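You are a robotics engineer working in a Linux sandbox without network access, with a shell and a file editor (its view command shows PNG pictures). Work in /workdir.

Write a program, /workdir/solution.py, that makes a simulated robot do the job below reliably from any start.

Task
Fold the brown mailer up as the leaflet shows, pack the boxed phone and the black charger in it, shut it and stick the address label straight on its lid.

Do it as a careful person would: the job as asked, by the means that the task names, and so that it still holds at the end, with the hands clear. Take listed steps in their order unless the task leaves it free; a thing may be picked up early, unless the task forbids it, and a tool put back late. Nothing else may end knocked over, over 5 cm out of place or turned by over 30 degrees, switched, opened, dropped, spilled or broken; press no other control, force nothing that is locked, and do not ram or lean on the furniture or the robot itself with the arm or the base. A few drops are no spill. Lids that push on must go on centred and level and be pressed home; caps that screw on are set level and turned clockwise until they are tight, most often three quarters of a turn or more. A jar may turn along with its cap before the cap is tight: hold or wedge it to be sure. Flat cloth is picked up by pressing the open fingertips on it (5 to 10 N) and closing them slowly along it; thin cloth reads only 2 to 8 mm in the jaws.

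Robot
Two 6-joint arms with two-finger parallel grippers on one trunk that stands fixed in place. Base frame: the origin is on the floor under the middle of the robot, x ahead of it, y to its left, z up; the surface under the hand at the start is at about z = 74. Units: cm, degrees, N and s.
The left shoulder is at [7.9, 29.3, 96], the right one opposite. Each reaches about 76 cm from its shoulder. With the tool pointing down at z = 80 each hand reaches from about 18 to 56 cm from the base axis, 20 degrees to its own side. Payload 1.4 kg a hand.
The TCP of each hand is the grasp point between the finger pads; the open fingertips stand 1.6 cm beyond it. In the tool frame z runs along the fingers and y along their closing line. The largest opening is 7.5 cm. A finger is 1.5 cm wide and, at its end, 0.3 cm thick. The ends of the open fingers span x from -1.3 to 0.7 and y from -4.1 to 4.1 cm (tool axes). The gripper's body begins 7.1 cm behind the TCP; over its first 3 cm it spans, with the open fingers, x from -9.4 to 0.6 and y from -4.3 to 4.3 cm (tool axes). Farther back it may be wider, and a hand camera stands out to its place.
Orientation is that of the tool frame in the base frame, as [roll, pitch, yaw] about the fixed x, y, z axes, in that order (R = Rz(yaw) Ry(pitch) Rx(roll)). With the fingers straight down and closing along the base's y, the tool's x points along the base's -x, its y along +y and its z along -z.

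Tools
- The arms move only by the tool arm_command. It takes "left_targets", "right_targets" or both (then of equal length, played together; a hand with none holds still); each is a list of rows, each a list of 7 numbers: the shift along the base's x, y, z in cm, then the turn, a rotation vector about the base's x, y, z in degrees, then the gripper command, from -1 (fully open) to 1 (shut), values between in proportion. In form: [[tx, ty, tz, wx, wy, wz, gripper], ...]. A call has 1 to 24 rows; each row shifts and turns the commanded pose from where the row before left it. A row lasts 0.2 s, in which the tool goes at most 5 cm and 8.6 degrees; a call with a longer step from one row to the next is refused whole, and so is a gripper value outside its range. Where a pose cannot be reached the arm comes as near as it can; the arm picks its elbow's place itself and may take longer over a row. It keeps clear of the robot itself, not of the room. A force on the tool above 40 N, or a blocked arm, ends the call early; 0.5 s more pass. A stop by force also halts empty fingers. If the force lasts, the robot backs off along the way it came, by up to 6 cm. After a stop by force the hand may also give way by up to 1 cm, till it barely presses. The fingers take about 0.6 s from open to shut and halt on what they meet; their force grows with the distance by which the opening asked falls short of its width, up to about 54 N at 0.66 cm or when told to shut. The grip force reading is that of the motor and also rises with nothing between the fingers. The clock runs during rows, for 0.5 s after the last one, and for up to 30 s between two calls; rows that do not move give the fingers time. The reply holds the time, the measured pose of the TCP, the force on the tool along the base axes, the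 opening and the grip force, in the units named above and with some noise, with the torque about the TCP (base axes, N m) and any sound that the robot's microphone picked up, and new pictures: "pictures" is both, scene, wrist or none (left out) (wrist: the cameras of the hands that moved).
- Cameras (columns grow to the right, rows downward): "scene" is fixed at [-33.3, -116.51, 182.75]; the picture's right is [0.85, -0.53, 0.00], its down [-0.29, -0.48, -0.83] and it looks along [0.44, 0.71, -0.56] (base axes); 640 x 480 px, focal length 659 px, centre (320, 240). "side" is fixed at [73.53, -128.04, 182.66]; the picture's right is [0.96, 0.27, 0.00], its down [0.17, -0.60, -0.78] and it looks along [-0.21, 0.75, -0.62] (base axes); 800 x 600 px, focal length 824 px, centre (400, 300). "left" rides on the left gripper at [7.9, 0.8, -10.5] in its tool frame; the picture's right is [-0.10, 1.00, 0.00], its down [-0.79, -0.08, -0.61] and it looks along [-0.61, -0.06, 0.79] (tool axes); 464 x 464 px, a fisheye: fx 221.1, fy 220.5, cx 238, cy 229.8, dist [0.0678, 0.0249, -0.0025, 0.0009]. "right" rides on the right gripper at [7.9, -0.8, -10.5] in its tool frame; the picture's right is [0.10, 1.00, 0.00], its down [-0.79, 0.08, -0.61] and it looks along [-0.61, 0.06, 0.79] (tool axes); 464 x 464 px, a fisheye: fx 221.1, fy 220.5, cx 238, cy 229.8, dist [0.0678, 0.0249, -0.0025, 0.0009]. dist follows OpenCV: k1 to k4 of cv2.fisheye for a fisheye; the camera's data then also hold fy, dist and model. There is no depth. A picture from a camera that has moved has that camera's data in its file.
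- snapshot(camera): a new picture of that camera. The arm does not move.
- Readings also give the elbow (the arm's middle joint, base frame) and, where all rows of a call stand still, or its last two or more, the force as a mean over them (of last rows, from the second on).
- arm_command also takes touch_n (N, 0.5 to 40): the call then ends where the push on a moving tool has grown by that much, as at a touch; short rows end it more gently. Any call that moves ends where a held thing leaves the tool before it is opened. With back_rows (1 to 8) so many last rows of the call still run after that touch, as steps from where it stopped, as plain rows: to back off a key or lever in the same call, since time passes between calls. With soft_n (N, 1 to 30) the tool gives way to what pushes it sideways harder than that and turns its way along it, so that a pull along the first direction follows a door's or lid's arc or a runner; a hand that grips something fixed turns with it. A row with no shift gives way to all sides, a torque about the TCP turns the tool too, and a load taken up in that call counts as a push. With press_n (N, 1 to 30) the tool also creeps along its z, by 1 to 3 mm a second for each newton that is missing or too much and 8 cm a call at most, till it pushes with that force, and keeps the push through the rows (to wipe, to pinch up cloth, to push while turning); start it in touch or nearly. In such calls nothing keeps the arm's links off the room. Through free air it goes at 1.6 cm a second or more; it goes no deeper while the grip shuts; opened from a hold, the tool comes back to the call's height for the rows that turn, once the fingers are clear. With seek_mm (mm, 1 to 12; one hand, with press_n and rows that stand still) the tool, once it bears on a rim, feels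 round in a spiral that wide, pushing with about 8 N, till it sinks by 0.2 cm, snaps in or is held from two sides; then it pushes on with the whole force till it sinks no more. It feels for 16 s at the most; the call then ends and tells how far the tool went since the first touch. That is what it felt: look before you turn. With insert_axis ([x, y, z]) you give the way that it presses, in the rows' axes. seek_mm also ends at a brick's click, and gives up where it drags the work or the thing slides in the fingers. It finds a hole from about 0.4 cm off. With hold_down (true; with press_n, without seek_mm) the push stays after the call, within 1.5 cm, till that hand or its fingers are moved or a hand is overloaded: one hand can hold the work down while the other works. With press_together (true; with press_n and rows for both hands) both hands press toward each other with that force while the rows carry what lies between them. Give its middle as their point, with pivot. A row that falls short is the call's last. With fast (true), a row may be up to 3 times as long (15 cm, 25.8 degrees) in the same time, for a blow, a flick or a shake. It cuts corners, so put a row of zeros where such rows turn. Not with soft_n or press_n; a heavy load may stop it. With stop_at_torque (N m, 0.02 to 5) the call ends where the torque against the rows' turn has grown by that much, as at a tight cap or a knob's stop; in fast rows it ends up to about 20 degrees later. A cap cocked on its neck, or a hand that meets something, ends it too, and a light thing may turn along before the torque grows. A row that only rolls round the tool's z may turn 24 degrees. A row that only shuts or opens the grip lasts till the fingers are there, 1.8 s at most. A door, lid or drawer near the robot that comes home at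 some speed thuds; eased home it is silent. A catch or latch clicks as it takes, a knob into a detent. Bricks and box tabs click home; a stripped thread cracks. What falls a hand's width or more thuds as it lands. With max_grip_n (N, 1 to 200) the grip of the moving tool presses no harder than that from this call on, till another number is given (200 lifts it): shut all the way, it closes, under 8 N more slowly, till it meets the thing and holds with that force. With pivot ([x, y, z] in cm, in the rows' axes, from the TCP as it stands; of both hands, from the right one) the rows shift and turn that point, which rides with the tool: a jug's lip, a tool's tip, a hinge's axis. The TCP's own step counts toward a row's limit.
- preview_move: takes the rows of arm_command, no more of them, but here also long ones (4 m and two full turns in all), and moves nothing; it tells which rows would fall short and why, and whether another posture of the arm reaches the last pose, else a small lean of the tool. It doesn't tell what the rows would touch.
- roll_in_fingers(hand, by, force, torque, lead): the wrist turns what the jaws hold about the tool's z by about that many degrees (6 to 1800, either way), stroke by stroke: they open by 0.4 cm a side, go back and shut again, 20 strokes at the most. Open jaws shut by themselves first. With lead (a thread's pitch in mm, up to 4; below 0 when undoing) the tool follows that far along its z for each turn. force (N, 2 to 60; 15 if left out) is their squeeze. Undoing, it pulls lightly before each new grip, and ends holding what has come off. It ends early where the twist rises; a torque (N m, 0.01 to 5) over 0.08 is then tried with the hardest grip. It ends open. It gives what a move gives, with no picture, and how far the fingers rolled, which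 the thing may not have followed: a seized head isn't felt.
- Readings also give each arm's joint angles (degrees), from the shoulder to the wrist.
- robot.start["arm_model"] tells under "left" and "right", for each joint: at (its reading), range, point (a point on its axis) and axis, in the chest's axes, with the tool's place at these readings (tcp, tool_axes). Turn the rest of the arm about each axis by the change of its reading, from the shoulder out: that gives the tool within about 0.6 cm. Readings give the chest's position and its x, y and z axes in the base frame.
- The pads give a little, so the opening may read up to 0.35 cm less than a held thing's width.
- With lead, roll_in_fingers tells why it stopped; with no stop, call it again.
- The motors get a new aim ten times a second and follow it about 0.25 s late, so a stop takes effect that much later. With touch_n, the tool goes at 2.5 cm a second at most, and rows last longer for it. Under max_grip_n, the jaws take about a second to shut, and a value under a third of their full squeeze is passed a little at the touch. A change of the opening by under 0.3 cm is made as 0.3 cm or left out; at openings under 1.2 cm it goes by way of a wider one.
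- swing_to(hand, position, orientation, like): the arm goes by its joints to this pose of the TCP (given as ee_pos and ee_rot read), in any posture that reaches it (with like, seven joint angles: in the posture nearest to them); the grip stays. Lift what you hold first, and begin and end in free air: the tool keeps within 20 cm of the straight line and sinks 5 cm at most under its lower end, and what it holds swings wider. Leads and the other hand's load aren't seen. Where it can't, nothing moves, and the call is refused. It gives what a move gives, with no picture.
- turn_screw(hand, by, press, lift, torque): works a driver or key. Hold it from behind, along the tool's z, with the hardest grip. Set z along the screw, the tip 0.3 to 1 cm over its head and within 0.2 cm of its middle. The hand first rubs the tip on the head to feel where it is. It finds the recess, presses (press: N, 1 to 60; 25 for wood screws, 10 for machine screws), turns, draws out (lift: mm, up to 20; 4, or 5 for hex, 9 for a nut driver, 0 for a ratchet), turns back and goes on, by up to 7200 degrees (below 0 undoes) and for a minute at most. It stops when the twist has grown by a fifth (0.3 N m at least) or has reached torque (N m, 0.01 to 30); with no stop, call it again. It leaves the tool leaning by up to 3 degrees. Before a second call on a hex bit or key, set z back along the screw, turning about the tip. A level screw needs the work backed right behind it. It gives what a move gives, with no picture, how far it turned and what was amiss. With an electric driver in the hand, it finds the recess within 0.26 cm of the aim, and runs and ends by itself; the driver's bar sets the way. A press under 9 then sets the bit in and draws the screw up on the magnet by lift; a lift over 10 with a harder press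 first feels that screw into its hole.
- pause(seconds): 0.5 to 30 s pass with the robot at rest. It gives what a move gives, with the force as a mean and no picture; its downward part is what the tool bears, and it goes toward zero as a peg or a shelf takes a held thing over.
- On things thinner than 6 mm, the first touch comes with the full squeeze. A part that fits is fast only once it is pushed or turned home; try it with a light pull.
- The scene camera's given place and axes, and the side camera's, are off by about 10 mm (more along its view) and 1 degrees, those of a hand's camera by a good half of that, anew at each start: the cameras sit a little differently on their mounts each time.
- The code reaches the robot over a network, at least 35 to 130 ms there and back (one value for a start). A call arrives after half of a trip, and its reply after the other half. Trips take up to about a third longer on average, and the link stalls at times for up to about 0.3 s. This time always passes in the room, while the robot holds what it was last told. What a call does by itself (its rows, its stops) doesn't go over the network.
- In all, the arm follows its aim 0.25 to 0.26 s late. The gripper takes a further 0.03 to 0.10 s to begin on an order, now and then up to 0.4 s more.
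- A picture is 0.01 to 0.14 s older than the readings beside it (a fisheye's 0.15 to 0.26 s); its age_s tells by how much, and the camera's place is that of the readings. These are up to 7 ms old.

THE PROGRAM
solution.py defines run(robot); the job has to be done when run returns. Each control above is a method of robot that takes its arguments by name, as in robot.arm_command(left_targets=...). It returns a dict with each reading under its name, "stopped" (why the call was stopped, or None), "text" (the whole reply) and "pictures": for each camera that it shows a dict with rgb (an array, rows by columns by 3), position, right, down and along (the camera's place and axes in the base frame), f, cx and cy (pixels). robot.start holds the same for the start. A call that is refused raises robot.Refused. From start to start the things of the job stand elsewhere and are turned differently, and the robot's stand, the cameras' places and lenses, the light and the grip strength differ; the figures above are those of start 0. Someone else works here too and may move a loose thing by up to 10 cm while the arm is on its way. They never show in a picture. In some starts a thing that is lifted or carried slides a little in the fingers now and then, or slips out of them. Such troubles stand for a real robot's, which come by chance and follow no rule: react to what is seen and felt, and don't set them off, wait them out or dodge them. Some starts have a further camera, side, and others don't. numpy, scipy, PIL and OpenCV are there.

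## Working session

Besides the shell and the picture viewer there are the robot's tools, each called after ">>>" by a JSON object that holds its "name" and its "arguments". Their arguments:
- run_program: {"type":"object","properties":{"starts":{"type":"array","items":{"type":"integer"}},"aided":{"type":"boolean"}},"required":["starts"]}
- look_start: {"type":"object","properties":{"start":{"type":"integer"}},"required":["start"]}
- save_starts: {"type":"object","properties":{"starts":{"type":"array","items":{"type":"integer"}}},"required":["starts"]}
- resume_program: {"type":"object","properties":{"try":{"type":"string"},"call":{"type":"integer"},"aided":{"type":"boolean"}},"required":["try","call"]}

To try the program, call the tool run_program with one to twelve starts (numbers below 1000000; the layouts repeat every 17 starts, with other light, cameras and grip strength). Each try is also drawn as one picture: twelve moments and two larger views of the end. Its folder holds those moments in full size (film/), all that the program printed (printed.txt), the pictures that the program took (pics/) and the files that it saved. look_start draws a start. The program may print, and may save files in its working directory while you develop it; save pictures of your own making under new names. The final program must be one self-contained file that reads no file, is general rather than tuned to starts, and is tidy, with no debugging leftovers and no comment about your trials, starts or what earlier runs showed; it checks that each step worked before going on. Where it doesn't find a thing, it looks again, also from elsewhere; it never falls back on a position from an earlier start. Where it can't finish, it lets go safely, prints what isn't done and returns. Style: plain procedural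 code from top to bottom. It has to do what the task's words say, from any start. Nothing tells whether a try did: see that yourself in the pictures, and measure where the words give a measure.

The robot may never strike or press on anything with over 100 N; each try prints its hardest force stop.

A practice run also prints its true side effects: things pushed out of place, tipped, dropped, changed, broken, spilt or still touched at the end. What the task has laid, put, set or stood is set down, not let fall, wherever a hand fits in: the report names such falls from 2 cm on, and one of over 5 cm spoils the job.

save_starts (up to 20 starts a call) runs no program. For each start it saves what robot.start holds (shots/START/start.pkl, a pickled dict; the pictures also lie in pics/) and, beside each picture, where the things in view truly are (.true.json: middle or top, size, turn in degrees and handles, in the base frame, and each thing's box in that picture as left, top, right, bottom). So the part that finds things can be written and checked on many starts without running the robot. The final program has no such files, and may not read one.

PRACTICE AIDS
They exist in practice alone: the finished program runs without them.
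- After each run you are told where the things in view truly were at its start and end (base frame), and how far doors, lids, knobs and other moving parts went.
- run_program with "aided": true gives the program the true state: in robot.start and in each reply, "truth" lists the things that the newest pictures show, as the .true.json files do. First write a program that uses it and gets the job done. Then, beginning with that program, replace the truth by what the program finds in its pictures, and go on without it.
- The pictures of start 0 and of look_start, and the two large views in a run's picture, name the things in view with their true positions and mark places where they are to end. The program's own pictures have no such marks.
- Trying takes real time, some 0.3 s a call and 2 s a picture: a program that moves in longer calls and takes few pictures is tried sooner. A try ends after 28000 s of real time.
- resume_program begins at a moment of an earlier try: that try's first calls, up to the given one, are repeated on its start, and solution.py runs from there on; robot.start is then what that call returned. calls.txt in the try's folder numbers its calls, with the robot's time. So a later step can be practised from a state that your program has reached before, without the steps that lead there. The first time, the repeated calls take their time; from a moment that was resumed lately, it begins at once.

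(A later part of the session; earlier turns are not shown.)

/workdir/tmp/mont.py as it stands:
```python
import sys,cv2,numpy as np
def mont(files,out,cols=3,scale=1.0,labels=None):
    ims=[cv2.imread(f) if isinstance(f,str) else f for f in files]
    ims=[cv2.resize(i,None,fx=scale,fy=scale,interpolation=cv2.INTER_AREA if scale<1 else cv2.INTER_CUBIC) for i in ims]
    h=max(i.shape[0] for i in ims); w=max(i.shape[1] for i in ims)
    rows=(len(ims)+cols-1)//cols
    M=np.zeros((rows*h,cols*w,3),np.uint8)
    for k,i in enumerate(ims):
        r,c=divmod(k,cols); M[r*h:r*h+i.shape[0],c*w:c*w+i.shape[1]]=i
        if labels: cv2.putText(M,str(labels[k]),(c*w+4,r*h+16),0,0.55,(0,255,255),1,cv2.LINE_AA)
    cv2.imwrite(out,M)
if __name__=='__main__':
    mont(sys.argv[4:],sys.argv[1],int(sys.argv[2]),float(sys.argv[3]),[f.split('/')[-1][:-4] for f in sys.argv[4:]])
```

```bash
cd /workdir; cat src/p8b_label.py src/p9_main.py src/p3b_find.py
```

```text
from p8_pack import *


# ---------------------------------------------------------------- the label
# The label's near end sticks out from the feeder. The left hand takes it there, with the fingers
# lying along the label, and can lay it down only while they point to the right of straight ahead.

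TAB = 3.07
HINGE = TAB - SIZE['label'][0] / 2
LAYING_HEADING = -27


def label_pose(label, opening=0., ahead=0., lift=0., twist=0.):
    """The left fingertips on the label's near end, which they bend up."""
    camera, turn, tilt = S.label_grasp
    c, s = cos_sin(tilt)
    point = label.origin + label.axes @ (HINGE - 1.5 * c + ahead, -2, 1.5 * s + lift)
    R = label.axes @ rot_x(twist) @ rot_y(tilt) @ rot_z(turn) @ tool_axes(BACK, camera)
    return goal('left', point, R, opening, give=4)


def room_left(command):
    """How far the left hand keeps from its joints' limits, the stand and the wall at the bench's end."""
    q = inverse('left', *command[:2], np.zeros(3))[0] + S.error['left'][:6]
    low, high = S.arm['left'].limits
    wall = table_grid(0, 1.)[0, S.wood[20:60].sum(0) > 12, 1].max() - 1
    reach = max((command[0] + GRIPPER[:, :3] @ command[1].T)[:, 1] + GRIPPER[:, 3])
    return min(min(q - low) / 3, min(high - q) / 3, stand_gap(command), wall - reach)


def choose_label_grasp():
    """(side of the camera, turn, tilt) of the grasp that leaves the arm the most room."""
    label, merits = S.things['label'], {}
    for S.label_grasp in product((IN, OUT), (0, 8, 15, 22, 30), (38, 45, 52)):
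        try:
            room = min(room_left(label_pose(label, ahead=-3)), room_left(label_pose(label, lift=1, twist=-16)))
        except Trouble:
            continue
        merits[S.label_grasp] = min(room, 4) - 0.08 * abs(S.label_grasp[1] - 15) - 0.08 * S.label_grasp[2]
    if not merits:
        raise Trouble('the label lies out of reach')
    S.label_grasp = max(merits, key=merits.get)


def turn_box():
    """Both hands squeeze the box by its sides and slide it to where the label can be laid on it."""
    def squeeze(gap, push=0.):
        return {hand: [aim(hand, (0, WIDTH + 0.4 + gap, 3.3), lean(15 - 0.6 * side * heading(S.mailer.axes), 32),
                           force=vec(0, -push, 0))] for hand, side in SIDE.items()}

    spot('label', 'left')
    choose_label_grasp()
    start = vec(*S.mailer.origin[:2], heading(S.mailer.axes))
    end = vec(44, np.clip(start[1] + 3, -6, 3), LAYING_HEADING - S.label_grasp[1])
    travel({hand: [above(pose, 10), pose] for hand, (pose,) in squeeze(2.5).items()})
    move(squeeze(0), speed=1)
    for pose in np.linspace(start, end, 9):
        S.mailer.origin, S.mailer.axes = vec(*pose[:2], TABLE), rot_z(pose[2])
        move(squeeze(0, 7), speed=1, turn=4)
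    move(squeeze(2.5), speed=1)


def box_turned():
    return lid_shut() and abs(heading(S.mailer.axes) + S.label_grasp[1] - LAYING_HEADING) < 10


def take_label():
    """Pinches the label's free end and peels it off the feeder with a twist."""
    label = spot('label', 'left')
    for _ in range(4):
        choose_label_grasp()
        travel({'left': [label_pose(label, 4.5, -1, 10), label_pose(label, 4.5, -3, 3)]})
        seen = find('label', photograph('left'))
        if seen.score < 0.4:
            rise('left', height=20)
            seen = spot('label', 'left')
        change = np.linalg.norm(seen.origin - label.origin)
        label = S.things['label'] = seen
        if change < 1.5 and true_pose('left')[0][2] < TABLE + 15:
            break
    travel({'left': [label_pose(label, 4.5, -3, -0.4)]})
    go('left', label_pose(label, 4.5, 0, -0.4), speed=1, rest=1)
    grip('left', 0, max_grip_n=200)
    for twist in (-4, -8, -12, -16):
        go('left', label_pose(label, 0, 0.1, 0.8, twist), speed=0.7, rest=1)
    go('left', label_pose(label, 0, 0.3, 3, -8), label_pose(label, 0, 0.3, 8), speed=1.5)


def over_lid(u, v, height, push=0.):
    return aim('right', (u, v, HEIGHT + height), lean(-4, 18), OUT, force=-UP * push)


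def lid_face(view):
    """The middle of the lid's top, as this very picture shows it."""
    box, _ = fit_mailer([view], S.mailer, vec(0.6, 0.6, 0.4, 1.5, 1.5, 2), np.full(6, 1e-3), {'lid': 1.5, 'back': 1.5})
    if box.match < 0.4:
        raise Trouble('the lid was not found')
    R, t = (frames[NAMES.index('lid')] for frames in panel_frames(box.origin, box.axes, box.folds))
    return SimpleNamespace(origin=t + R @ (LID_U + LID_LENGTH / 2, 0, -CARD / 2), axes=R @ rot_y(180))


def see_label(guess, bends):
    """The label near a guess, or None; its near end is bent up by one of the bends, in degrees."""
    view, (length, width, _), fits = photograph('right'), SIZE['label'], []
    white = patches(view)[1]
    for (c, s), u, v in product(map(cos_sin, bends), (0, -1, 1), (0, -1.2, 1.2)):
        corners = np.array([(x, y, z) for y in (-width / 2, width / 2)
                            for x, z in ((HINGE - TAB * c, TAB * s), (HINGE, 0), (length / 2, 0))])
        start = SimpleNamespace(origin=guess.origin + guess.axes @ (u, v, 0), axes=guess.axes)
        fits.append(fit_outline(view, white, corners, start, vec(1, 1, 0.7, 4, 6, 5)))
    return max((fit for fit in fits if fit.match > 0.42), key=lambda fit: fit.match, default=None)


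def see_held_label(guess):
    return see_label(guess, S.label_grasp[2] - vec(0, 10, 20))


def off_lid(height):
    """The label's place, or one above it."""
    return SimpleNamespace(origin=S.lid.origin + S.lid.axes @ (0, -1, height), axes=S.lid.axes)


def label_taken():
    """Brings the label over the lid, where the right camera can tell how it hangs."""
    waiting = moved(S.mailer, S.mailer.axes[:2, 1] * 12)
    travel({'left': [label_pose(waiting, lift=HEIGHT + 9)]})
    travel({'right': [over_lid(1.8, 0, 12), over_lid(1.8, 0, 7)]})
    S.lid = lid_face(photograph('right'))
    travel({'left': [label_pose(waiting, lift=HEIGHT + 3), label_pose(off_lid(3))]})
    guess = off_lid(2.5)
    guess.axes = guess.axes @ rot_y(10)
    S.label = see_held_label(guess)
    return S.label is not None


def lay_label():
    """The right camera guides the label onto the lid. The right fingertips then pin it there,
    for its glue holds on to the left hand's lower finger."""
    if S.label is None and not label_taken():
        raise Trouble('the label is not in the fingers')
    label, S.label = S.label, None
    clearance = 0.7 + SIZE['label'][0] / 2 * max(-label.axes[2, 0], 0)
    for height in [clearance + 0.8] + [clearance] * 6:
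        shift = (off_lid(height).origin - label.origin) @ S.lid.axes
        turn = rotvec(label.axes.T @ S.lid.axes)
        if (abs(shift) < (0.15, 0.6, 0.4)).all() and abs(turn[2]) < 1 and height == clearance:
            break
        shift, turn = S.lid.axes @ (shift * (0.8, 0.8, 0.9)), S.lid.axes @ (turn * (0.6, 0, 0.8))
        go('left', shifted(turned(S.command['left'], label.origin, turn), shift), speed=1, rest=2)
        label = see_held_label(SimpleNamespace(origin=label.origin + shift, axes=rot(turn) @ label.axes))
        if label is None:
            raise Trouble('the label was lost from sight')
    go('left', above(S.command['left'], -clearance), speed=0.4, rest=1)
    go('right', over_lid(1.8, -1, 1.5), over_lid(1.8, -1, 0), over_lid(1.8, -1, 0, 9), speed=0.6, rest=3)
    grip('left', 1.5)
    go('left', shifted(S.command['left'], S.lid.axes[:, 0] * -3), speed=0.5, rest=1)
    go('left', shifted(S.command['left'], S.lid.axes[:, 0] * -1 + UP * 7), speed=1.5)
    go('right', over_lid(1.8, -1, 0), over_lid(1.8, -1, 3), speed=1.5)


def label_on_lid():
    travel({'left': [aim('left', *OUTLOOKS[-1], frame=ROOM)], 'right': [over_lid(0, 0, 9)]})
    S.lid = lid_face(photograph('right'))
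    return see_label(off_lid(0), (0, 12, 24))


def press_label():
    for u, v in ((0, -1), (-3, -1), (-3, 2), (2.5, 2), (2.5, -4), (-3, -4)):
        go('right', over_lid(u, v, 2), over_lid(u, v, 0), over_lid(u, v, 0, 8), speed=1, rest=2)
        go('right', over_lid(u, v, 0), over_lid(u, v, 2), speed=1.5)


def label_straight():
    label = label_on_lid()
    return label and abs(heading(S.lid.axes.T @ label.axes)) < 6 and lid_shut()
from p8b_label import *


# ---------------------------------------------------------------- the job

def make_room():
    plan_room()
    for name in ('charger', 'phone'):
        if in_the_way(name):
            set_aside(name)


def room_made():
    rise(*HANDS)
    for name in ('charger', 'phone'):
        spot(name, 'right')
    look()
    return not (in_the_way('charger') or in_the_way('phone'))


def for_each(text, act, check, things=HANDS):
    return [(text.format(thing), partial(act, thing), partial(check, thing)) for thing in things]


STEPS = [
    ('find the things', survey, things_found),
    ('make room', make_room, room_made),
    ('fold a back ear', lambda: fold_back_ear(S.first), lambda: back_ear_stands(S.first)),
    ('slide the blank to its place', lambda: slide_blank(S.first), blank_in_place),
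    ('fold the other back ear', lambda: fold_back_ear(OTHER[S.first]), lambda: back_ear_stands(OTHER[S.first])),
    ('crease the back wall', crease_back_wall, back_wall_creased),
    ('lift the front wall', lift_front_wall, front_wall_lifted),
    ('fold the front wall', fold_front_wall, front_wall_stands),
    *for_each('fold the {} front ear', fold_front_ear, front_ear_stands),
    *for_each('roll the {} side in', fold_side, side_locked, ('right', 'left')),
    *for_each('pack the {}', pack, packed, ('phone', 'charger')),
    *for_each('fold the {} wing', fold_wing, wing_stands),
    ('fold the flap', fold_flap, flap_folded),
    ('tuck the flap in', tuck_flap, flap_tucked),
    ('shut the lid', shut_lid, lid_shut),
    ('turn the box', turn_box, box_turned),
    ('take the label', take_label, label_taken),
    ('lay the label on the lid', lay_label, label_on_lid),
    ('press the label on straight', press_label, label_straight),
]


def back_off():
    """Puts back what is being carried and frees the hands, but for one that holds the box."""
    if S.carried and holding(S.carried[0]):
        put_down(*S.carried, height=11)
    S.carried = None
    for hand in sorted(HANDS, key=read_opening, reverse=True):
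        if not holds(hand):
            let_go(hand)


def withdraw():
    rise(*HANDS)
    park(*HANDS)


def attempt(name, action):
    """What an action returns, or False if it runs into trouble."""
    try:
        return action()
    except (Trouble, S.robot.Refused) as trouble:
        print(f'Trouble trying to {name}: {trouble}')
        return False


def carry_out(name, act, check):
    for _ in range(4):
        if attempt(name, act) is False:
            attempt('back off', back_off)
        if attempt(name, check):
            return True
    return False


def run(robot):
    set_up(robot)
    for index, step in enumerate(STEPS):
        if not carry_out(*step):
            print('Not done:', '; '.join(name for name, _, _ in STEPS[index:]))
            S.holder = None
            attempt('let go', back_off)
            break
    else:
        print('The mailer is packed, shut and labelled.')
    attempt('take the hands away', withdraw)
from p3_see import *


# ---------------------------------------------------------------- finding things

SIZE = {'phone': vec(13.2, 5.8, 1.7), 'charger': vec(4.75, 3.8, 2.1), 'label': vec(9.2, 9.6, 0)}
FEEDER_TOP = 7.5
LEVEL = vec(1, 1, 1e-3, 1e-3, 1e-3, 1)  # times a slack: what a thing that lies flat is free to do


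def lying(x, y, yaw, height=0.):
    return SimpleNamespace(origin=vec(x, y, TABLE + height), axes=rot_z(yaw), folds={})


def from_above(view, image, height, cell):
    return sample((image * view.open).astype(np.float32), project(view, table_grid(height, cell)))


def patches(view):
    """How much each pixel looks like anything but wood, card or the blue mat; like white; like black."""
    light, brown, green = view.tones.transpose(2, 0, 1)
    mat = ramp(green, -0.42, -0.5) * ramp(brown, -0.9, -1.1)
    foreign = np.maximum(ramp(brown, -0.15, -0.3), ramp(light, -0.7, -0.9)) * (1 - mat)
    white = ramp(light - 1.5 * brown, 0.45, 0.8) * ramp(light, -0.45, -0.3) * (1 - mat)
    return foreign, white, foreign * ramp(light, -0.15, -0.35)


def likely_places(view, images, stencils, height, cell, yaws):
    """The best places (score, x, y, yaw) for stencils laid over images that are seen from above."""
    grid, maps = table_grid(height, cell), [from_above(view, image, height, cell) for image in images]
    cells = np.stack(np.mgrid[-32:33, -32:33], -1) * cell
    places = []
    for yaw in yaws:
        score = sum(cv2.filter2D(layer, -1, stencil.astype(np.float32), borderType=cv2.BORDER_CONSTANT)
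                    for layer, stencil in zip(maps, stencils(cells @ rot_z(yaw)[:2, :2])))
        best = np.unravel_index(score.argmax(), score.shape)
        places.append((score[best], *grid[best][:2], yaw))
    return sorted(places, reverse=True)


def blank_guesses(view):
    """Places where the table shows a patch of the blank's shape that is less brown than the wood."""
    def stencils(cells):
        inside = (panel_at(cells) >= 0).astype(np.float32)
        return inside - cv2.GaussianBlur(inside, (0, 0), 2.5), -0.02 * inside

    brown = view.tones[..., 1]
    images = np.clip(-0.1 - brown, -0.1, 0.1) * (brown > -0.33) * view.clear, (brown < -0.33) * view.clear
    return [lying(*place[1:]) for place in likely_places(view, images, stencils, CARD, 1., range(-180, 180, 6))[:5]]


def box_corners(size):
    return np.array([(x, y, z) for x in (-0.5, 0.5) for y in (-0.5, 0.5) for z in (0, 1)]) * size


def fit_outline(view, patch, corners, thing, slack, widths=(6, 3, 2, 1.5)):
    """Lays the outline of a convex thing on that of a patch, which may be a little too fat or thin."""
    origin, axes, total = thing.origin, thing.axes, np.zeros(7)
    for width in widths:
        points = origin + corners @ axes.T
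        hull = points[cv2.convexHull(project(view, points).astype(np.float32), returnPoints=False).ravel()]
        edges = np.roll(hull, -1, 0) - hull
        points = (hull[:, None] + edges[:, None] * np.linspace(0.15, 0.85, 6)[:, None]).reshape(-1, 3)
        normals, offsets, strength, weight = edge_marks(
            view, points, np.repeat(edges / 14, 6, 0), int(2.2 * width + 2.5), patch)
        J, offsets = np.c_[pose_jacobian(view, points, normals, origin), np.ones(len(points))], offsets - total[6]
        step, _ = pull_to_edges(J, offsets, strength, np.diag(np.r_[slack, 1] ** -2.), -total, [width] * 5)
        origin, axes, total = origin + step[:3], rot(step[3:6]) @ axes, total + step
    return SimpleNamespace(origin=origin, axes=axes, seen=weight.mean(),
                           match=weight @ support(offsets, strength, 1.5) / (weight.sum() + 1e-9))


def find(name, view):
    """The phone, the charger or the label on its feeder, with a score that is near 1 for a good sight.
    The label's x axis points away from the robot, to the end that sticks on the feeder."""
    size, (foreign, white, black) = SIZE[name], patches(view)

    def stencils(cells):
        outside = (abs(cells) - size[:2] / 2).max(-1) - size[2] / 2
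        inside, around = outside < -size[2] / 2, (outside > 0.7) & (outside < 2.7)
        return inside / inside.sum(), around / around.sum()

    images = {'phone': (white, -foreign), 'charger': (black, -1.5 * ramp(view.tones[..., 1], -0.15, -0.3)),
              'label': (white, np.minimum(black, 0.7) - 2 * white - 0.3)}[name]
    foot = FEEDER_TOP if name == 'label' else 0
    (score, x, y, yaw), = likely_places(view, images, stencils, foot + size[2] * 0.7, 0.5, range(-90, 90, 6))[:1]
    thing = lying(x, y, wrapped(yaw, 90 if name == 'label' else 180), foot)
    thing = fit_outline(view, white if name == 'label' else foreign, box_corners(size), thing,
                        LEVEL * vec(2, 2, 1, 1, 1, 15))
    thing.score = min(score / 0.7, 1) * thing.match * min(thing.seen / 0.6, 1)
    return thing
```

```bash
cd /workdir; cat src/p3_see.py src/p4_calib.py
```

```text
from p2_arm import *


# ---------------------------------------------------------------- cameras

def project(view, points):
    """Pixels of points given in the base frame."""
    X = (points - view.position) @ view.axes
    radius = np.hypot(X[..., 0], X[..., 1]) + 1e-9
    angle = np.minimum(np.arctan2(radius, X[..., 2]), 1.4)
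    bent = angle * np.polyval(view.lens, angle ** 2)
    return view.centre + view.focal * X[..., :2] * (bent / radius)[..., None]


def rays(view, pixels):
    xy = (np.asarray(pixels, float) - view.centre) / view.focal
    bent = np.linalg.norm(xy, axis=-1, keepdims=True) + 1e-9
    angle = bent
    for _ in range(12):
        angle = bent / np.polyval(view.lens, angle ** 2)
    return np.concatenate([np.sin(angle) * xy / bent, np.cos(angle)], -1) @ view.axes.T


def sample(image, pixels):
    flat = pixels.reshape(len(pixels), -1, 2).astype(np.float32)
    values = cv2.remap(image, flat[..., 0], flat[..., 1], cv2.INTER_LINEAR)
    return values.reshape(pixels.shape[:-1] + image.shape[2:])


def disc(radius):
    return cv2.getStructuringElement(cv2.MORPH_ELLIPSE, (2 * radius + 1,) * 2)


def ramp(x, low, high):
    return np.clip((x - low) / (high - low), 0, 1)


def table_grid(height, cell):
    """Points over the bench; rows run along x and columns along y."""
    xs, ys = np.arange(0, 100, cell), np.arange(-75, 75, cell)
    return np.stack(np.broadcast_arrays(xs[:, None], ys[None], TABLE + height), -1)


def make_view(picture):
    """A hand camera's picture as brightness, brownness and greenness against the bench's wood, all
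    logarithmic. `open` is where the hand itself is not; `clear` leaves out other dark things too."""
    u, _, vt = np.linalg.svd(np.array([picture['right'], picture['down'], picture['along']]).T)
    view = SimpleNamespace(
        position=vec(*picture['position']), axes=u @ vt, centre=vec(picture['cx'], picture['cy']),
        focal=vec(picture['f'], picture['fy']), lens=[*picture['dist'][::-1], 1])
    log = np.log(cv2.GaussianBlur(picture['rgb'].astype(np.float32), (0, 0), 0.7) + 4)
    tones = np.dstack([log.mean(2), log[..., 0] - log[..., 2], log[..., 1] - log[..., 2]])
    smooth = cv2.GaussianBlur(tones, (0, 0), 1.5)
    view.open = np.zeros(log.shape[:2], np.float32)
    cv2.circle(view.open[4:-4, 4:-4], np.round(view.centre - 4).astype(int), round(1.22 * picture['f']), 1, -1)
    pixels = project(view, table_grid(0, 1.)[20:70, 35:125])
    bench = sample(smooth, pixels)[sample(view.open, pixels) > 0.9]
    bench = bench[bench[:, 0] > np.percentile(bench[:, 0], 90) - 0.7]
    wood = np.median(bench[abs(bench[:, 1] - np.percentile(bench[:, 1], 80)) < 0.08], 0)
    view.tones, smooth = tones - wood, smooth - wood
    dark = ((smooth[..., 0] < -0.55) & (smooth[..., 1] < -0.35)).astype(np.uint8)
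    view.clear = view.open * (1 - cv2.dilate(cv2.morphologyEx(dark, cv2.MORPH_OPEN, disc(3)), disc(3)))
    return view


# ---------------------------------------------------------------- the mailer's shape
# Mailer frame: origin on the table under the middle of the base, u toward the lid, v to the left.
# The base and the back wall both hinge on the crease between them, which stays on the table.

CARD = 0.3
DEPTH, WIDTH, HEIGHT = 5.39, 9.83, 6.48
EAR_V, WING_V, LID_LENGTH = 9.5, 8.68, 10.52
LID_U = DEPTH + HEIGHT


def symmetric(half, flip):
    return half + [(flip[0] * u, flip[1] * v) for u, v in half[::-1]]


def mailer_panels():
    """name: (parent, direction from the crease outward, distance of the crease, outline)."""
    about_u, about_v = (1, -1), (-1, 1)
    ear = [(5.7, EAR_V), (5.7, 14.2), (6.1, 14.6), (10.1, 14.6), (11.55, 12.1), (11.7, EAR_V)]
    wing = [(12.2, WING_V), (12.45, 10.0), (13.35, 11.5), (14.7, 12.9), (16.5, 14.27), (19.75, 14.27),
            (21.7, WING_V)]
    panels = {
        'base': (None, (-1, 0), -DEPTH, symmetric([(-DEPTH, WIDTH), (DEPTH, WIDTH)], about_u)),
        'front': ('base', (-1, 0), DEPTH, symmetric(
            [(-DEPTH, EAR_V), (-LID_U, EAR_V), (-LID_U, 1.1), (-11.1, 0.8), (-10.8, 0.01)], about_u)),
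        'back': (None, (1, 0), DEPTH, symmetric([(DEPTH, EAR_V), (LID_U, EAR_V)], about_u)),
        'lid': ('back', (1, 0), LID_U, symmetric([(LID_U, WING_V), (22.39, WING_V)], about_u)),
        'flap': ('lid', (1, 0), 22.39, symmetric([(22.39, 8.3), (27.0, 8.15), (27.9, 7.6), (28.25, 6.7)], about_u)),
    }
    for hand, side in SIDE.items():
        for name, parent, crease, outline in (
                ('front ear', 'front', EAR_V, [(-u, v) for u, v in ear]),
                ('back ear', 'back', EAR_V, ear),
                ('wing', 'lid', WING_V, wing),
                ('wall', 'base', WIDTH, symmetric([(DEPTH, WIDTH), (DEPTH, 16.33)], about_v)),
                ('rim', hand + ' wall', 16.33, symmetric([(5.0, 16.33), (5.0, 17.0)], about_v)),
                ('liner', hand + ' rim', 17.0, symmetric([(5.0, 17.0), (4.75, 23.42)], about_v))):
            panels[f'{hand} {name}'] = (parent, (0, side), crease, [(u, side * v) for u, v in outline])
    return panels


PANELS = mailer_panels()
NAMES = list(PANELS)


def hangs_on(name, ancestor):
    return name is not None and (name == ancestor or hangs_on(PANELS[name][0], ancestor))


CARRIED = {ancestor: np.array([hangs_on(name, ancestor) for name in NAMES]) for ancestor in NAMES}


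def panel_map():
    """Which panel lies where in the flat blank, 20 cells to the cm; -1 where there is none."""
    cells = np.full((1200, 1200), -1, np.int16)
    for index, (_, _, _, outline) in enumerate(PANELS.values()):
        cv2.fillPoly(cells, [np.round((np.array(outline)[:, ::-1] + 30) * 320).astype(np.int32)], index, shift=4)
    return cells


PANEL_MAP = panel_map()


def panel_at(flat):
    cell = np.clip(np.round((flat[..., :2] + 30) * 20), 0, 1199).astype(int)
    return PANEL_MAP[cell[..., 0], cell[..., 1]]


def mailer_edges():
    """Short pieces of all edges: (panel, middle, half tangent, outward normal, is a crease)."""
    def on_crease(index, point):
        _, out, crease, _ = PANELS[NAMES[index]]
        return index >= 0 and abs(point[:2] @ out - crease) < 0.01

    pieces = []
    for index, (_, _, _, outline) in enumerate(PANELS.values()):
        corners = np.c_[outline, np.zeros(len(outline))]
        for a, b in zip(corners, np.roll(corners, -1, 0)):
            count = int(round(np.linalg.norm(b - a) / 1.3))
            out = unit(np.cross(b - a, UP)) * np.sign(cv2.contourArea(corners[:, :2].astype(np.float32), True))
            for k in range(count):
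                middle = a + (b - a) * (k + 0.5) / count
                if on_crease(index, middle) or not on_crease(panel_at(middle + 0.1 * out), middle):
                    pieces.append((index, middle, (b - a) / count / 2, out, on_crease(index, middle)))
    for u in (-3.4, -2.3, 2.3, 3.4):
        for v, out in ((8.9, 1), (9.45, -1), (-8.9, -1), (-9.45, 1)):
            pieces.append((0, vec(u, v, 0), vec(0.5, 0, 0), vec(0, out, 0), False))
    return [np.array(column) for column in zip(*pieces)]


EDGES = mailer_edges()


def panel_frames(origin, axes, folds):
    """Turn and shift that take each panel from the flat blank to its place."""
    frames = {None: (axes, origin + axes[:, 2] * CARD / 2)}
    for name, (parent, out, crease, _) in PANELS.items():
        R, t = frames[parent]
        out = vec(*out, 0)
        turn = rot(vec(out[1], -out[0], 0) * folds.get(name, 0))
        frames[name] = (R @ turn, t + R @ (out - turn @ out) * crease)
    return np.array([frames[n][0] for n in NAMES]), np.array([frames[n][1] for n in NAMES])


def placed_edges(origin, axes, folds, eye):
    """The pieces of the mailer's edges that show from a point: (panel, middle, half tangent, normal)."""
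    R, t = panel_frames(origin, axes, folds)
    panel, middle, half, out, crease = EDGES
    middle, half, out = (np.einsum('nij,nj->ni', R[panel], x) for x in (middle, half, out))
    middle = middle + t[panel]
    sight = unit(eye - middle)
    facing = np.sum(sight * R[panel, :, 2], 1)
    lift = R[panel, :, 2] * (np.sign(facing) * CARD / 2)[:, None]
    folded = np.array([abs(folds.get(name, 0)) > 45 for name in NAMES])[panel]
    near = ~crease | folded
    far = ~crease & (np.sum(sight * out, 1) > 0.25)
    pick = np.r_[np.flatnonzero(near), np.flatnonzero(far)]
    points = np.r_[(middle + lift * ~crease[:, None])[near], (middle - lift)[far]]
    local, eyes = np.einsum('pnj,pji->pni', points - t[:, None], R), np.einsum('pj,pji->pi', eye - t, R)[:, None]
    share = local[..., 2] / (local[..., 2] - eyes[..., 2] + 1e-9)
    hidden = (panel_at(local + share[..., None] * (eyes - local)) == np.arange(len(NAMES))[:, None])
    hidden &= (share > 0) & (share < 1) & (abs(local[..., 2]) > 0.2)
    shown = ~hidden.any(0)
    return panel[pick][shown], points[shown], half[pick][shown], out[pick][shown]


# ---------------------------------------------------------------- fitting edges

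CHANCE = 0.35  # an edge backed less than this counts against a guess


def edge_marks(view, points, halves, reach, patch=None):
    """Where the picture has edges across each piece, up to `reach` pixels off. Given the image of
    a patch, only where that ends, to the left of the pieces."""
    pixels = project(view, points)
    along = project(view, points + halves) - pixels
    normals = unit(along[:, ::-1] * (1, -1))
    steps = np.arange(-reach - 2, reach + 3)
    grid = (pixels[:, None, None] + normals[:, None, None] * steps[:, None, None]
            + along[:, None, None] * np.linspace(-0.8, 0.8, 5)[:, None])
    profile = sample(view.tones if patch is None else patch, grid).mean(2)
    fall = profile[:, :-2] - profile[:, 2:]
    slope = np.hypot(0.5 * fall[..., 0], 0.9 * fall[..., 1]) if patch is None else np.maximum(0.15 * fall, 0)
    before, here, after = slope[:, :-2], slope[:, 1:-1], slope[:, 2:]
    clear = sample(view.clear if patch is None else view.open, grid[:, 2:-2, 2]) > 0.5
    strength = np.where((here > before) & (here >= after) & clear, here ** 2 / (here ** 2 + 0.03 ** 2), 0)
    offsets = steps[2:-2] + np.clip((after - before) / (4 * here - 2 * before - 2 * after + 1e-9), -0.5, 0.5)
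    weight = clear[:, reach] * np.clip(np.linalg.norm(along, axis=1) / 2 - 0.2, 0, 1)
    return normals, offsets, strength * weight[:, None] ** 0.5, weight


def pose_jacobian(view, points, normals, pivot):
    """How far each piece moves across itself, in pixels, per cm of shift and degree of turn."""
    pixels = project(view, points)
    shift = np.stack([np.sum((project(view, points + 0.01 * e) - pixels) * normals, 1) * 100 for e in np.eye(3)], 1)
    return np.c_[shift, np.radians(np.cross(points - pivot, shift))]


def pull_to_edges(J, offsets, strength, information, gap, widths):
    """The step that best lays the pieces on edges, given a prior that is `gap` away."""
    step = np.zeros(J.shape[1])
    for width in widths:
        weight = strength * np.exp(-0.5 * ((offsets - (J @ step)[:, None]) / width) ** 2)
        total = weight.sum(1)
        aim = (weight * offsets).sum(1) / (total + 1e-9)
        trust = total / (total + 0.2) / (2 * width) ** 2
        firmness = (J.T * trust) @ J + information
        step = np.linalg.solve(firmness, (J.T * trust) @ aim + information @ gap)
    return step, firmness


def support(offsets, strength, width=1.0):
    return (strength * np.exp(-0.5 * (offsets / width) ** 2)).max(1)


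def fit_mailer(views, mailer, pose_slack, camera_slack, fold_slack=None, reach=14):
    """Lays the mailer's edges on those in the pictures. The slacks say how far its pose, each
    camera's pose and the named folds may be off. Returns the mailer and the adjusted views."""
    fold_slack = fold_slack or {}
    free = 6 + len(fold_slack)
    information = np.diag(np.r_[pose_slack, list(fold_slack.values()), np.tile(camera_slack, len(views))] ** -2.)
    views = [SimpleNamespace(**vars(view)) for view in views]
    origin, axes, folds = mailer.origin, mailer.axes, dict(mailer.folds)
    total = np.zeros(len(information))
    for width, last in ((reach / 2.2, reach / 6), (reach / 5, 1.1), (1.3, 0.8), (0.8, 0.8)):
        R, t = panel_frames(origin, axes, folds)
        blocks = []
        for k, view in enumerate(views):
            panel, points, halves, _ = placed_edges(origin, axes, folds, view.position)
            normals, offsets, strength, weight = edge_marks(view, points, halves, int(2.2 * width + 1.5))
            J = np.zeros((len(points), len(total)))
            J[:, :6] = pose_jacobian(view, points, normals, origin)
            J[:, free + 6 * k:free + 6 * k + 6] = -pose_jacobian(view, points, normals, view.position)
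            for column, name in enumerate(fold_slack, 6):
                index, (out_u, out_v), crease = NAMES.index(name), *PANELS[name][1:3]
                hinge, axis = t[index] + R[index] @ vec(out_u, out_v, 0) * crease, R[index] @ vec(out_v, -out_u, 0)
                J[:, column] = np.radians(np.sum(np.cross(axis, points - hinge) * J[:, :3], 1)) * CARRIED[name][panel]
            blocks.append((J, offsets, strength, weight))
        J, offsets, strength, weight = map(np.concatenate, zip(*blocks))
        step, firmness = pull_to_edges(J, offsets, strength, information, -total, np.geomspace(width, last, 6))
        total += step
        origin, axes = origin + step[:3], rot(step[3:6]) @ axes
        for name, change in zip(fold_slack, step[6:]):
            folds[name] = folds.get(name, 0) + change
        for view, change in zip(views, step[free:].reshape(-1, 6)):
            view.position, view.axes = view.position + change[:3], rot(change[3:]) @ view.axes
    backing = support(offsets, strength)
    return SimpleNamespace(
        origin=origin, axes=axes, folds=folds, firmness=firmness, score=weight @ (backing - CHANCE),
        match=weight @ backing / (weight.sum() + 1e-9), seen=weight.sum()), views
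from p3b_find import *


# ---------------------------------------------------------------- calibration
# The readings miss the true pose by degrees. The fingers, seen by their own camera, give the camera's
# mount; the flat blank, seen from several postures, gives the offsets of the joints.

ERROR_SLACK = vec(1, 1.3, 1.3, 3.5, 1.4, 3, 0.45, 0.2, 0.2, 0.6, 0.6, 0.6, 0.5, 0.5, 0.5)
VIEW_SLACK = vec(0.15, 0.15, 0.15, 0.3, 0.3, 0.3)
FINGER_Z = vec(0.6, 0, -0.6, -1.2, -2.1, -2.8, -3.5, -4.2, -4.9)
FINGER_THICK = vec(0.23, 0.33, 0.44, 0.55, 0.83, 1.12, 1.41, 1.71, 1.99)


def camera_pose(view, error):
    p, R = corrected(view.hand, view.joints, *view.tool, error)
    return p + R @ (view.mount[0] + error[9:12]), R @ rot(error[12:]) @ view.mount[1]


def photograph(hand):
    view = make_view(S.robot.snapshot(camera=hand)['pictures'][hand])
    p, R = view.tool = read_pose(hand)
    view.hand, view.joints, view.opening = hand, read_joints(hand), read_opening(hand)
    view.mount = R.T @ (view.position - p), R.T @ view.axes
    view.position, view.axes = camera_pose(view, S.error[hand])
    y, z = np.mgrid[-7:7:0.08, -17:1.8:0.08]
    finger = (abs(y) - view.opening / 2 > -0.25 + 0.1 * np.minimum(z, 0)) & (abs(y) - view.opening / 2 < 0.75 - 0.35 * z)
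    own = np.where(z > -5.2, finger, abs(y) < max(4.8, 2.7 + view.opening / 2))
    p, R = true_pose(hand)
    pixels = project(view, p + np.c_[np.full(own.sum(), 0.78), y[own], z[own]] @ R.T)
    covered = np.zeros_like(view.open)
    covered[tuple(np.clip(pixels[:, ::-1].round().astype(int), 0, np.array(covered.shape) - 1).T)] = 1
    view.open *= 1 - cv2.dilate(covered, disc(2))
    view.clear *= view.open
    return view


def finger_marks(view, mount, reach):
    """Edges near the fingers' outline, in a picture whose camera is `mount` off its given place."""
    view = SimpleNamespace(**{**vars(view), 'clear': np.ones_like(view.clear),
                              'position': view.mount[0] + mount[:3], 'axes': rot(mount[3:]) @ view.mount[1]})
    pieces = []
    for sign in (1, -1):
        for z, thick, slope in zip(FINGER_Z, FINGER_THICK, np.gradient(FINGER_THICK, FINGER_Z)):
            pieces.append(((0.78, sign * (view.opening / 2 + thick), z), (0, sign * slope / 4, 0.25), (0, sign, 0)))
        pieces.append(((0.78, sign * (view.opening / 2 + 0.07), 1.1), (0, 0.15, 0), (0, 0, 1)))
    points, halves, outward = (np.array(column, float) for column in zip(*pieces))
    normals, offsets, strength, _ = edge_marks(view, points, halves, reach)
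    pixels = project(view, points)
    light = sample(view.tones, pixels[:, None] + normals[:, None] * np.arange(-reach - 2, reach + 3)[:, None])[..., 0]
    outward = np.sign(np.sum((project(view, points + 0.1 * outward) - pixels) * normals, 1))
    brightening = (light[:, 4:] - light[:, :-4]) * outward[:, None]
    return -pose_jacobian(view, points, normals, view.position), offsets, strength * np.clip(2 * brightening - 0.3, 0, 1)


def fit_mount(views):
    """The camera's true place on the hand, from pictures of the open and the shut fingers."""
    mount, information = np.zeros(6), np.diag(ERROR_SLACK[9:] ** -2.)
    for reach, width, last in ((32, 14, 4), (12, 5, 2), (6, 2, 0.8), (3, 0.8, 0.5)):
        J, offsets, strength = map(np.concatenate, zip(*[finger_marks(view, mount, reach) for view in views]))
        step, firmness = pull_to_edges(J, offsets, strength, information, -mount, np.geomspace(width, last, 8))
        mount += step
    spread = np.linalg.inv(firmness) + np.diag(vec(0.05, 0.05, 0.05, 0.2, 0.2, 0.2) ** 2)
    if support(offsets, strength).mean() < 0.5:
        mount, spread = np.zeros(6), np.diag(ERROR_SLACK[9:] ** 2)
    return mount, np.linalg.inv(np.linalg.cholesky(spread))


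def sight_blank(view):
    """Records where the camera stood as seen from the flat blank, and updates the calibration."""
    def best(guesses):
        still, loose = np.full(6, 1e-3), vec(2, 2, 2, 5, 5, 5)
        fit, cameras = max((fit_mailer([view], guess, still, loose, reach=22) for guess in guesses),
                           key=lambda result: result[0].score)
        return fit_mailer(cameras, fit, still, loose, reach=6)

    fit, (camera,) = best([S.mailer])
    if fit.match < 0.6:
        fit, (camera,) = best([S.mailer] + blank_guesses(view))
    if fit.match < 0.52 or fit.seen < 60:
        return
    turn = view.axes @ camera.axes.T
    place = vec(*(view.position + turn @ (fit.origin - camera.position))[:2], heading(turn @ fit.axes))
    if not S.places or np.linalg.norm((place - S.places[-1]) * (1, 1, 0.5)) > 2 + 6 / len(S.sightings):
        S.places.append(place)
    own = np.kron(np.eye(2), camera.axes)
    spread = own.T @ np.linalg.inv(fit.firmness)[6:, 6:] @ own + np.diag(VIEW_SLACK ** 2) / 2
    S.sightings.append(SimpleNamespace(
        hand=view.hand, joints=view.joints, tool=view.tool, mount=view.mount, place=len(S.places) - 1,
        position=fit.axes.T @ (camera.position - fit.origin), axes=fit.axes.T @ camera.axes,
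        weight=np.linalg.inv(np.linalg.cholesky(spread))))
    solve_calibration()


def solve_calibration():
    """Fits the arms' errors and the blank's places to all sightings so far."""
    def misfit(sighting, values):
        position, axes = camera_pose(sighting, values[:15])
        blank = lying(*values[15:])
        seen = blank.axes @ sighting.axes
        return sighting.weight @ np.r_[(position - blank.origin - blank.axes @ sighting.position) @ seen,
                                       rotvec(seen.T @ axes)]

    x = np.concatenate([S.error[hand] for hand in HANDS] + S.places)
    prior, aim = np.eye(len(x)) * 1e-3, x.copy()
    for k, hand in enumerate(HANDS):
        mount, weight = S.mount[hand]
        own = slice(15 * k, 15 * k + 15)
        prior[own, own] = np.diag(np.r_[ERROR_SLACK[:9] ** -2., np.zeros(6)])
        prior[own, own][9:, 9:] = weight.T @ weight
        aim[own] = np.r_[np.zeros(9), mount]
    for round_ in range(5):
        firmness, pull = prior.copy(), prior @ (aim - x)
        for sighting in S.sightings:
            index = np.r_[15 * HANDS.index(sighting.hand) + np.arange(15), 30 + 3 * sighting.place + np.arange(3)]
            miss = misfit(sighting, x[index])
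            J = np.stack([misfit(sighting, x[index] + 0.01 * e) - miss for e in np.eye(18)], 1) * 100
            trust = 1 / (1 + miss @ miss / 25) if round_ > 1 else 1
            firmness[np.ix_(index, index)] += trust * J.T @ J
            pull[index] -= trust * J.T @ miss
        x = x + np.linalg.solve(firmness, pull)
    S.error = {'left': x[:15], 'right': x[15:30]}
    S.places = list(x[30:].reshape(-1, 3))
    S.mailer = lying(*S.places[-1])
```

```bash
cd /workdir; python tmp/v.py 124_start119 right 4 0.7 -16 -8; sed -n '/== 20/,$p' runs/124_start119/log.txt | cut -c1-230 | grep -v '^#' ; cat tmp/l.sh tmp/g.sh tmp/v.py
```

```text
8
== 20 take the label @417
   LOOK find label 0.85 [35.2 44.9] -8 | T [35.1, 44.9, 81.5] -98.0 0
   LOOK find label 0.69 [34.9 44.8] -9 | T [35.1, 44.9, 81.5] -98.0 0
   LOOK label 0.65 [-0.35 -0.26  2.25] [-7.2 17.2  1.5] | T M(42.8,1.8,-39,t0) lid=None L[43.9, 2.8, 83.3] rel[0.2 1.5] yaw4 t27 z[80.7, 85.8] fd[38.7, 44.4, 77.7]
   done cpu 2s M(42.8,1.8,-39,t0) lid=None L[43.9, 2.8, 83.3] rel[0.2 1.5] yaw4 t27 z[80.7, 85.8] fd[38.7, 44.4, 77.7]
== 21 lay the label on the lid @435
   LOOK label 0.74 [-0.48 -0.75  2.43] [-5.9 19.5  4.1] | T M(42.8,1.8,-39,t0) lid=None L[43.4, 2.4, 83.4] rel[0.1 0.8] yaw5 t30 z[80.7, 86.1] fd[38.7, 44.4, 77.7]
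   LOOK label 0.74 [ 0.01 -0.82  2.5 ] [-3.3 21.2  3.6] | T M(42.8,1.8,-39,t0) lid=None L[43.7, 1.9, 83.5] rel[0.6 0.6] yaw4 t32 z[80.8, 86.3] fd[38.7, 44.4, 77.7]
   LOOK label 0.75 [ 0.44 -0.95  2.38] [-1.3 19.5  1.9] | T M(42.8,1.8,-39,t0) lid=None L[43.9, 1.6, 83.4] rel[1.  0.5] yaw1 t29 z[80.8, 86.0] fd[38.7, 44.4, 77.7]
   LOOK label 0.75 [ 0.21 -1.03  2.02] [-1.  16.8  0.5] | T M(42.8,1.8,-39,t0) lid=None L[43.6, 1.7, 83.1] rel[0.7 0.4] yaw-1 t24 z[80.8, 85.5] fd[38.7, 44.4, 77.7]
   LOOK label 0.77 [ 0.11 -0.96  1.84] [-0.2 14.7 -0.8] | T M(42.8,1.8,-39,t0) lid=None L[43.6, 1.8, 83.0] rel[0.6 0.5] yaw-2 t23 z[80.8, 85.3] fd[38.7, 44.4, 77.7]
   LOOK label 0.89 [ 1.07 -1.01  0.99] [ 0.9 -0.3 -6.9] | T M(42.8,1.8,-39,t0) lid=None L[43.5, 1.4, 80.7] rel[0.8 0.1] yaw-8 t3 z[80.4, 81.0] fd[38.7, 44.4, 77.7]
   done cpu 1s M(42.8,1.8,-39,t0) lid=None L[43.5, 1.4, 80.7] rel[0.8 0.1] yaw-8 t3 z[80.4, 81.0] fd[38.7, 44.4, 77.7]
== 22 press the label on straight @455
   LOOK label 0.9 [ 1.16 -1.02  0.98] [ 0.4  0.9 -7. ] | T M(42.8,1.8,-39,t0) lid=None L[43.5, 1.4, 80.7] rel[0.8 0.1] yaw-8 t3 z[80.4, 81.0] fd[38.7, 44.4, 77.7]
   LOOK label 0.89 [ 1.24 -1.01  1.08] [-0.   1.2 -7.1] | T M(42.8,1.8,-39,t0) lid=None L[43.5, 1.4, 80.7] rel[0.8 0.1] yaw-8 t3 z[80.4, 81.0] fd[38.7, 44.4, 77.7]
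   LOOK label 0.89 [ 1.06 -1.05  0.96] [ 0.2 -0.  -6.6] | T M(42.8,1.8,-39,t0) lid=None L[43.5, 1.4, 80.7] rel[0.8 0.1] yaw-8 t3 z[80.4, 81.0] fd[38.7, 44.4, 77.7]
   LOOK label 0.88 [ 1.25 -1.01  1.12] [-0.3  1.2 -7.1] | T M(42.8,1.8,-39,t0) lid=None L[43.5, 1.4, 80.7] rel[0.8 0.1] yaw-8 t3 z[80.4, 81.0] fd[38.7, 44.4, 77.7]
   done cpu 2s M(42.8,1.8,-39,t0) lid=None L[43.5, 1.4, 80.7] rel[0.8 0.1] yaw-8 t3 z[80.4, 81.0] fd[38.7, 44.4, 77.7]
TROUBLE failed four times run:125
#!/bin/bash
# compact log summary: l.sh RUNprefix
for d in /workdir/runs/$1*; do echo "-- $(basename $d)"; grep -E '^==|LOOK|rouble|TROUBLE|STOP|SHORT|NOTE' $d/log.txt | sed 's/  */ /g' | cut -c1-${2:-230}; done
#!/bin/bash
# g.sh RUN from to : compact film log
sed 's/  */ /g; s/\[ /[/g; s/ [a-z_]*:[0-9]*>/ /; s/(row [0-9]*: the arm would/(/' /workdir/runs/$1*/log.txt | sed -n ${2:-1},${3:-999}p | cut -c1-${4:-220}
# usage: v.py run cam cols scale [from to] [crop x0 y0 x1 y1]
import glob,cv2,sys,os
sys.path.insert(0,'/workdir/tmp')
from mont import mont
a=sys.argv
d=glob.glob(f'/workdir/runs/{a[1]}*')[0]
fs=sorted((f for c in a[2].split(',') for f in glob.glob(f'{d}/pics/*{c}.png')),key=lambda f:int(os.path.basename(f).split('_')[0]))
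fs=[f for f in fs if not os.path.basename(f).startswith('000')]
if len(a)>6: fs=fs[int(a[5]):int(a[6])]
ims=[]
for f in fs:
    i=cv2.imread(f)
    if i.shape[0]==464: i=i[::-1,::-1].copy()
    if len(a)>7: x0,y0,x1,y1=map(int,a[7:11]); i=i[y0:y1,x0:x1]
    ims.append(i)
print(len(fs)); mont(ims,'/workdir/tmp/a.png',int(a[3]),float(a[4]),[os.path.basename(f)[:-4] for f in fs])
```

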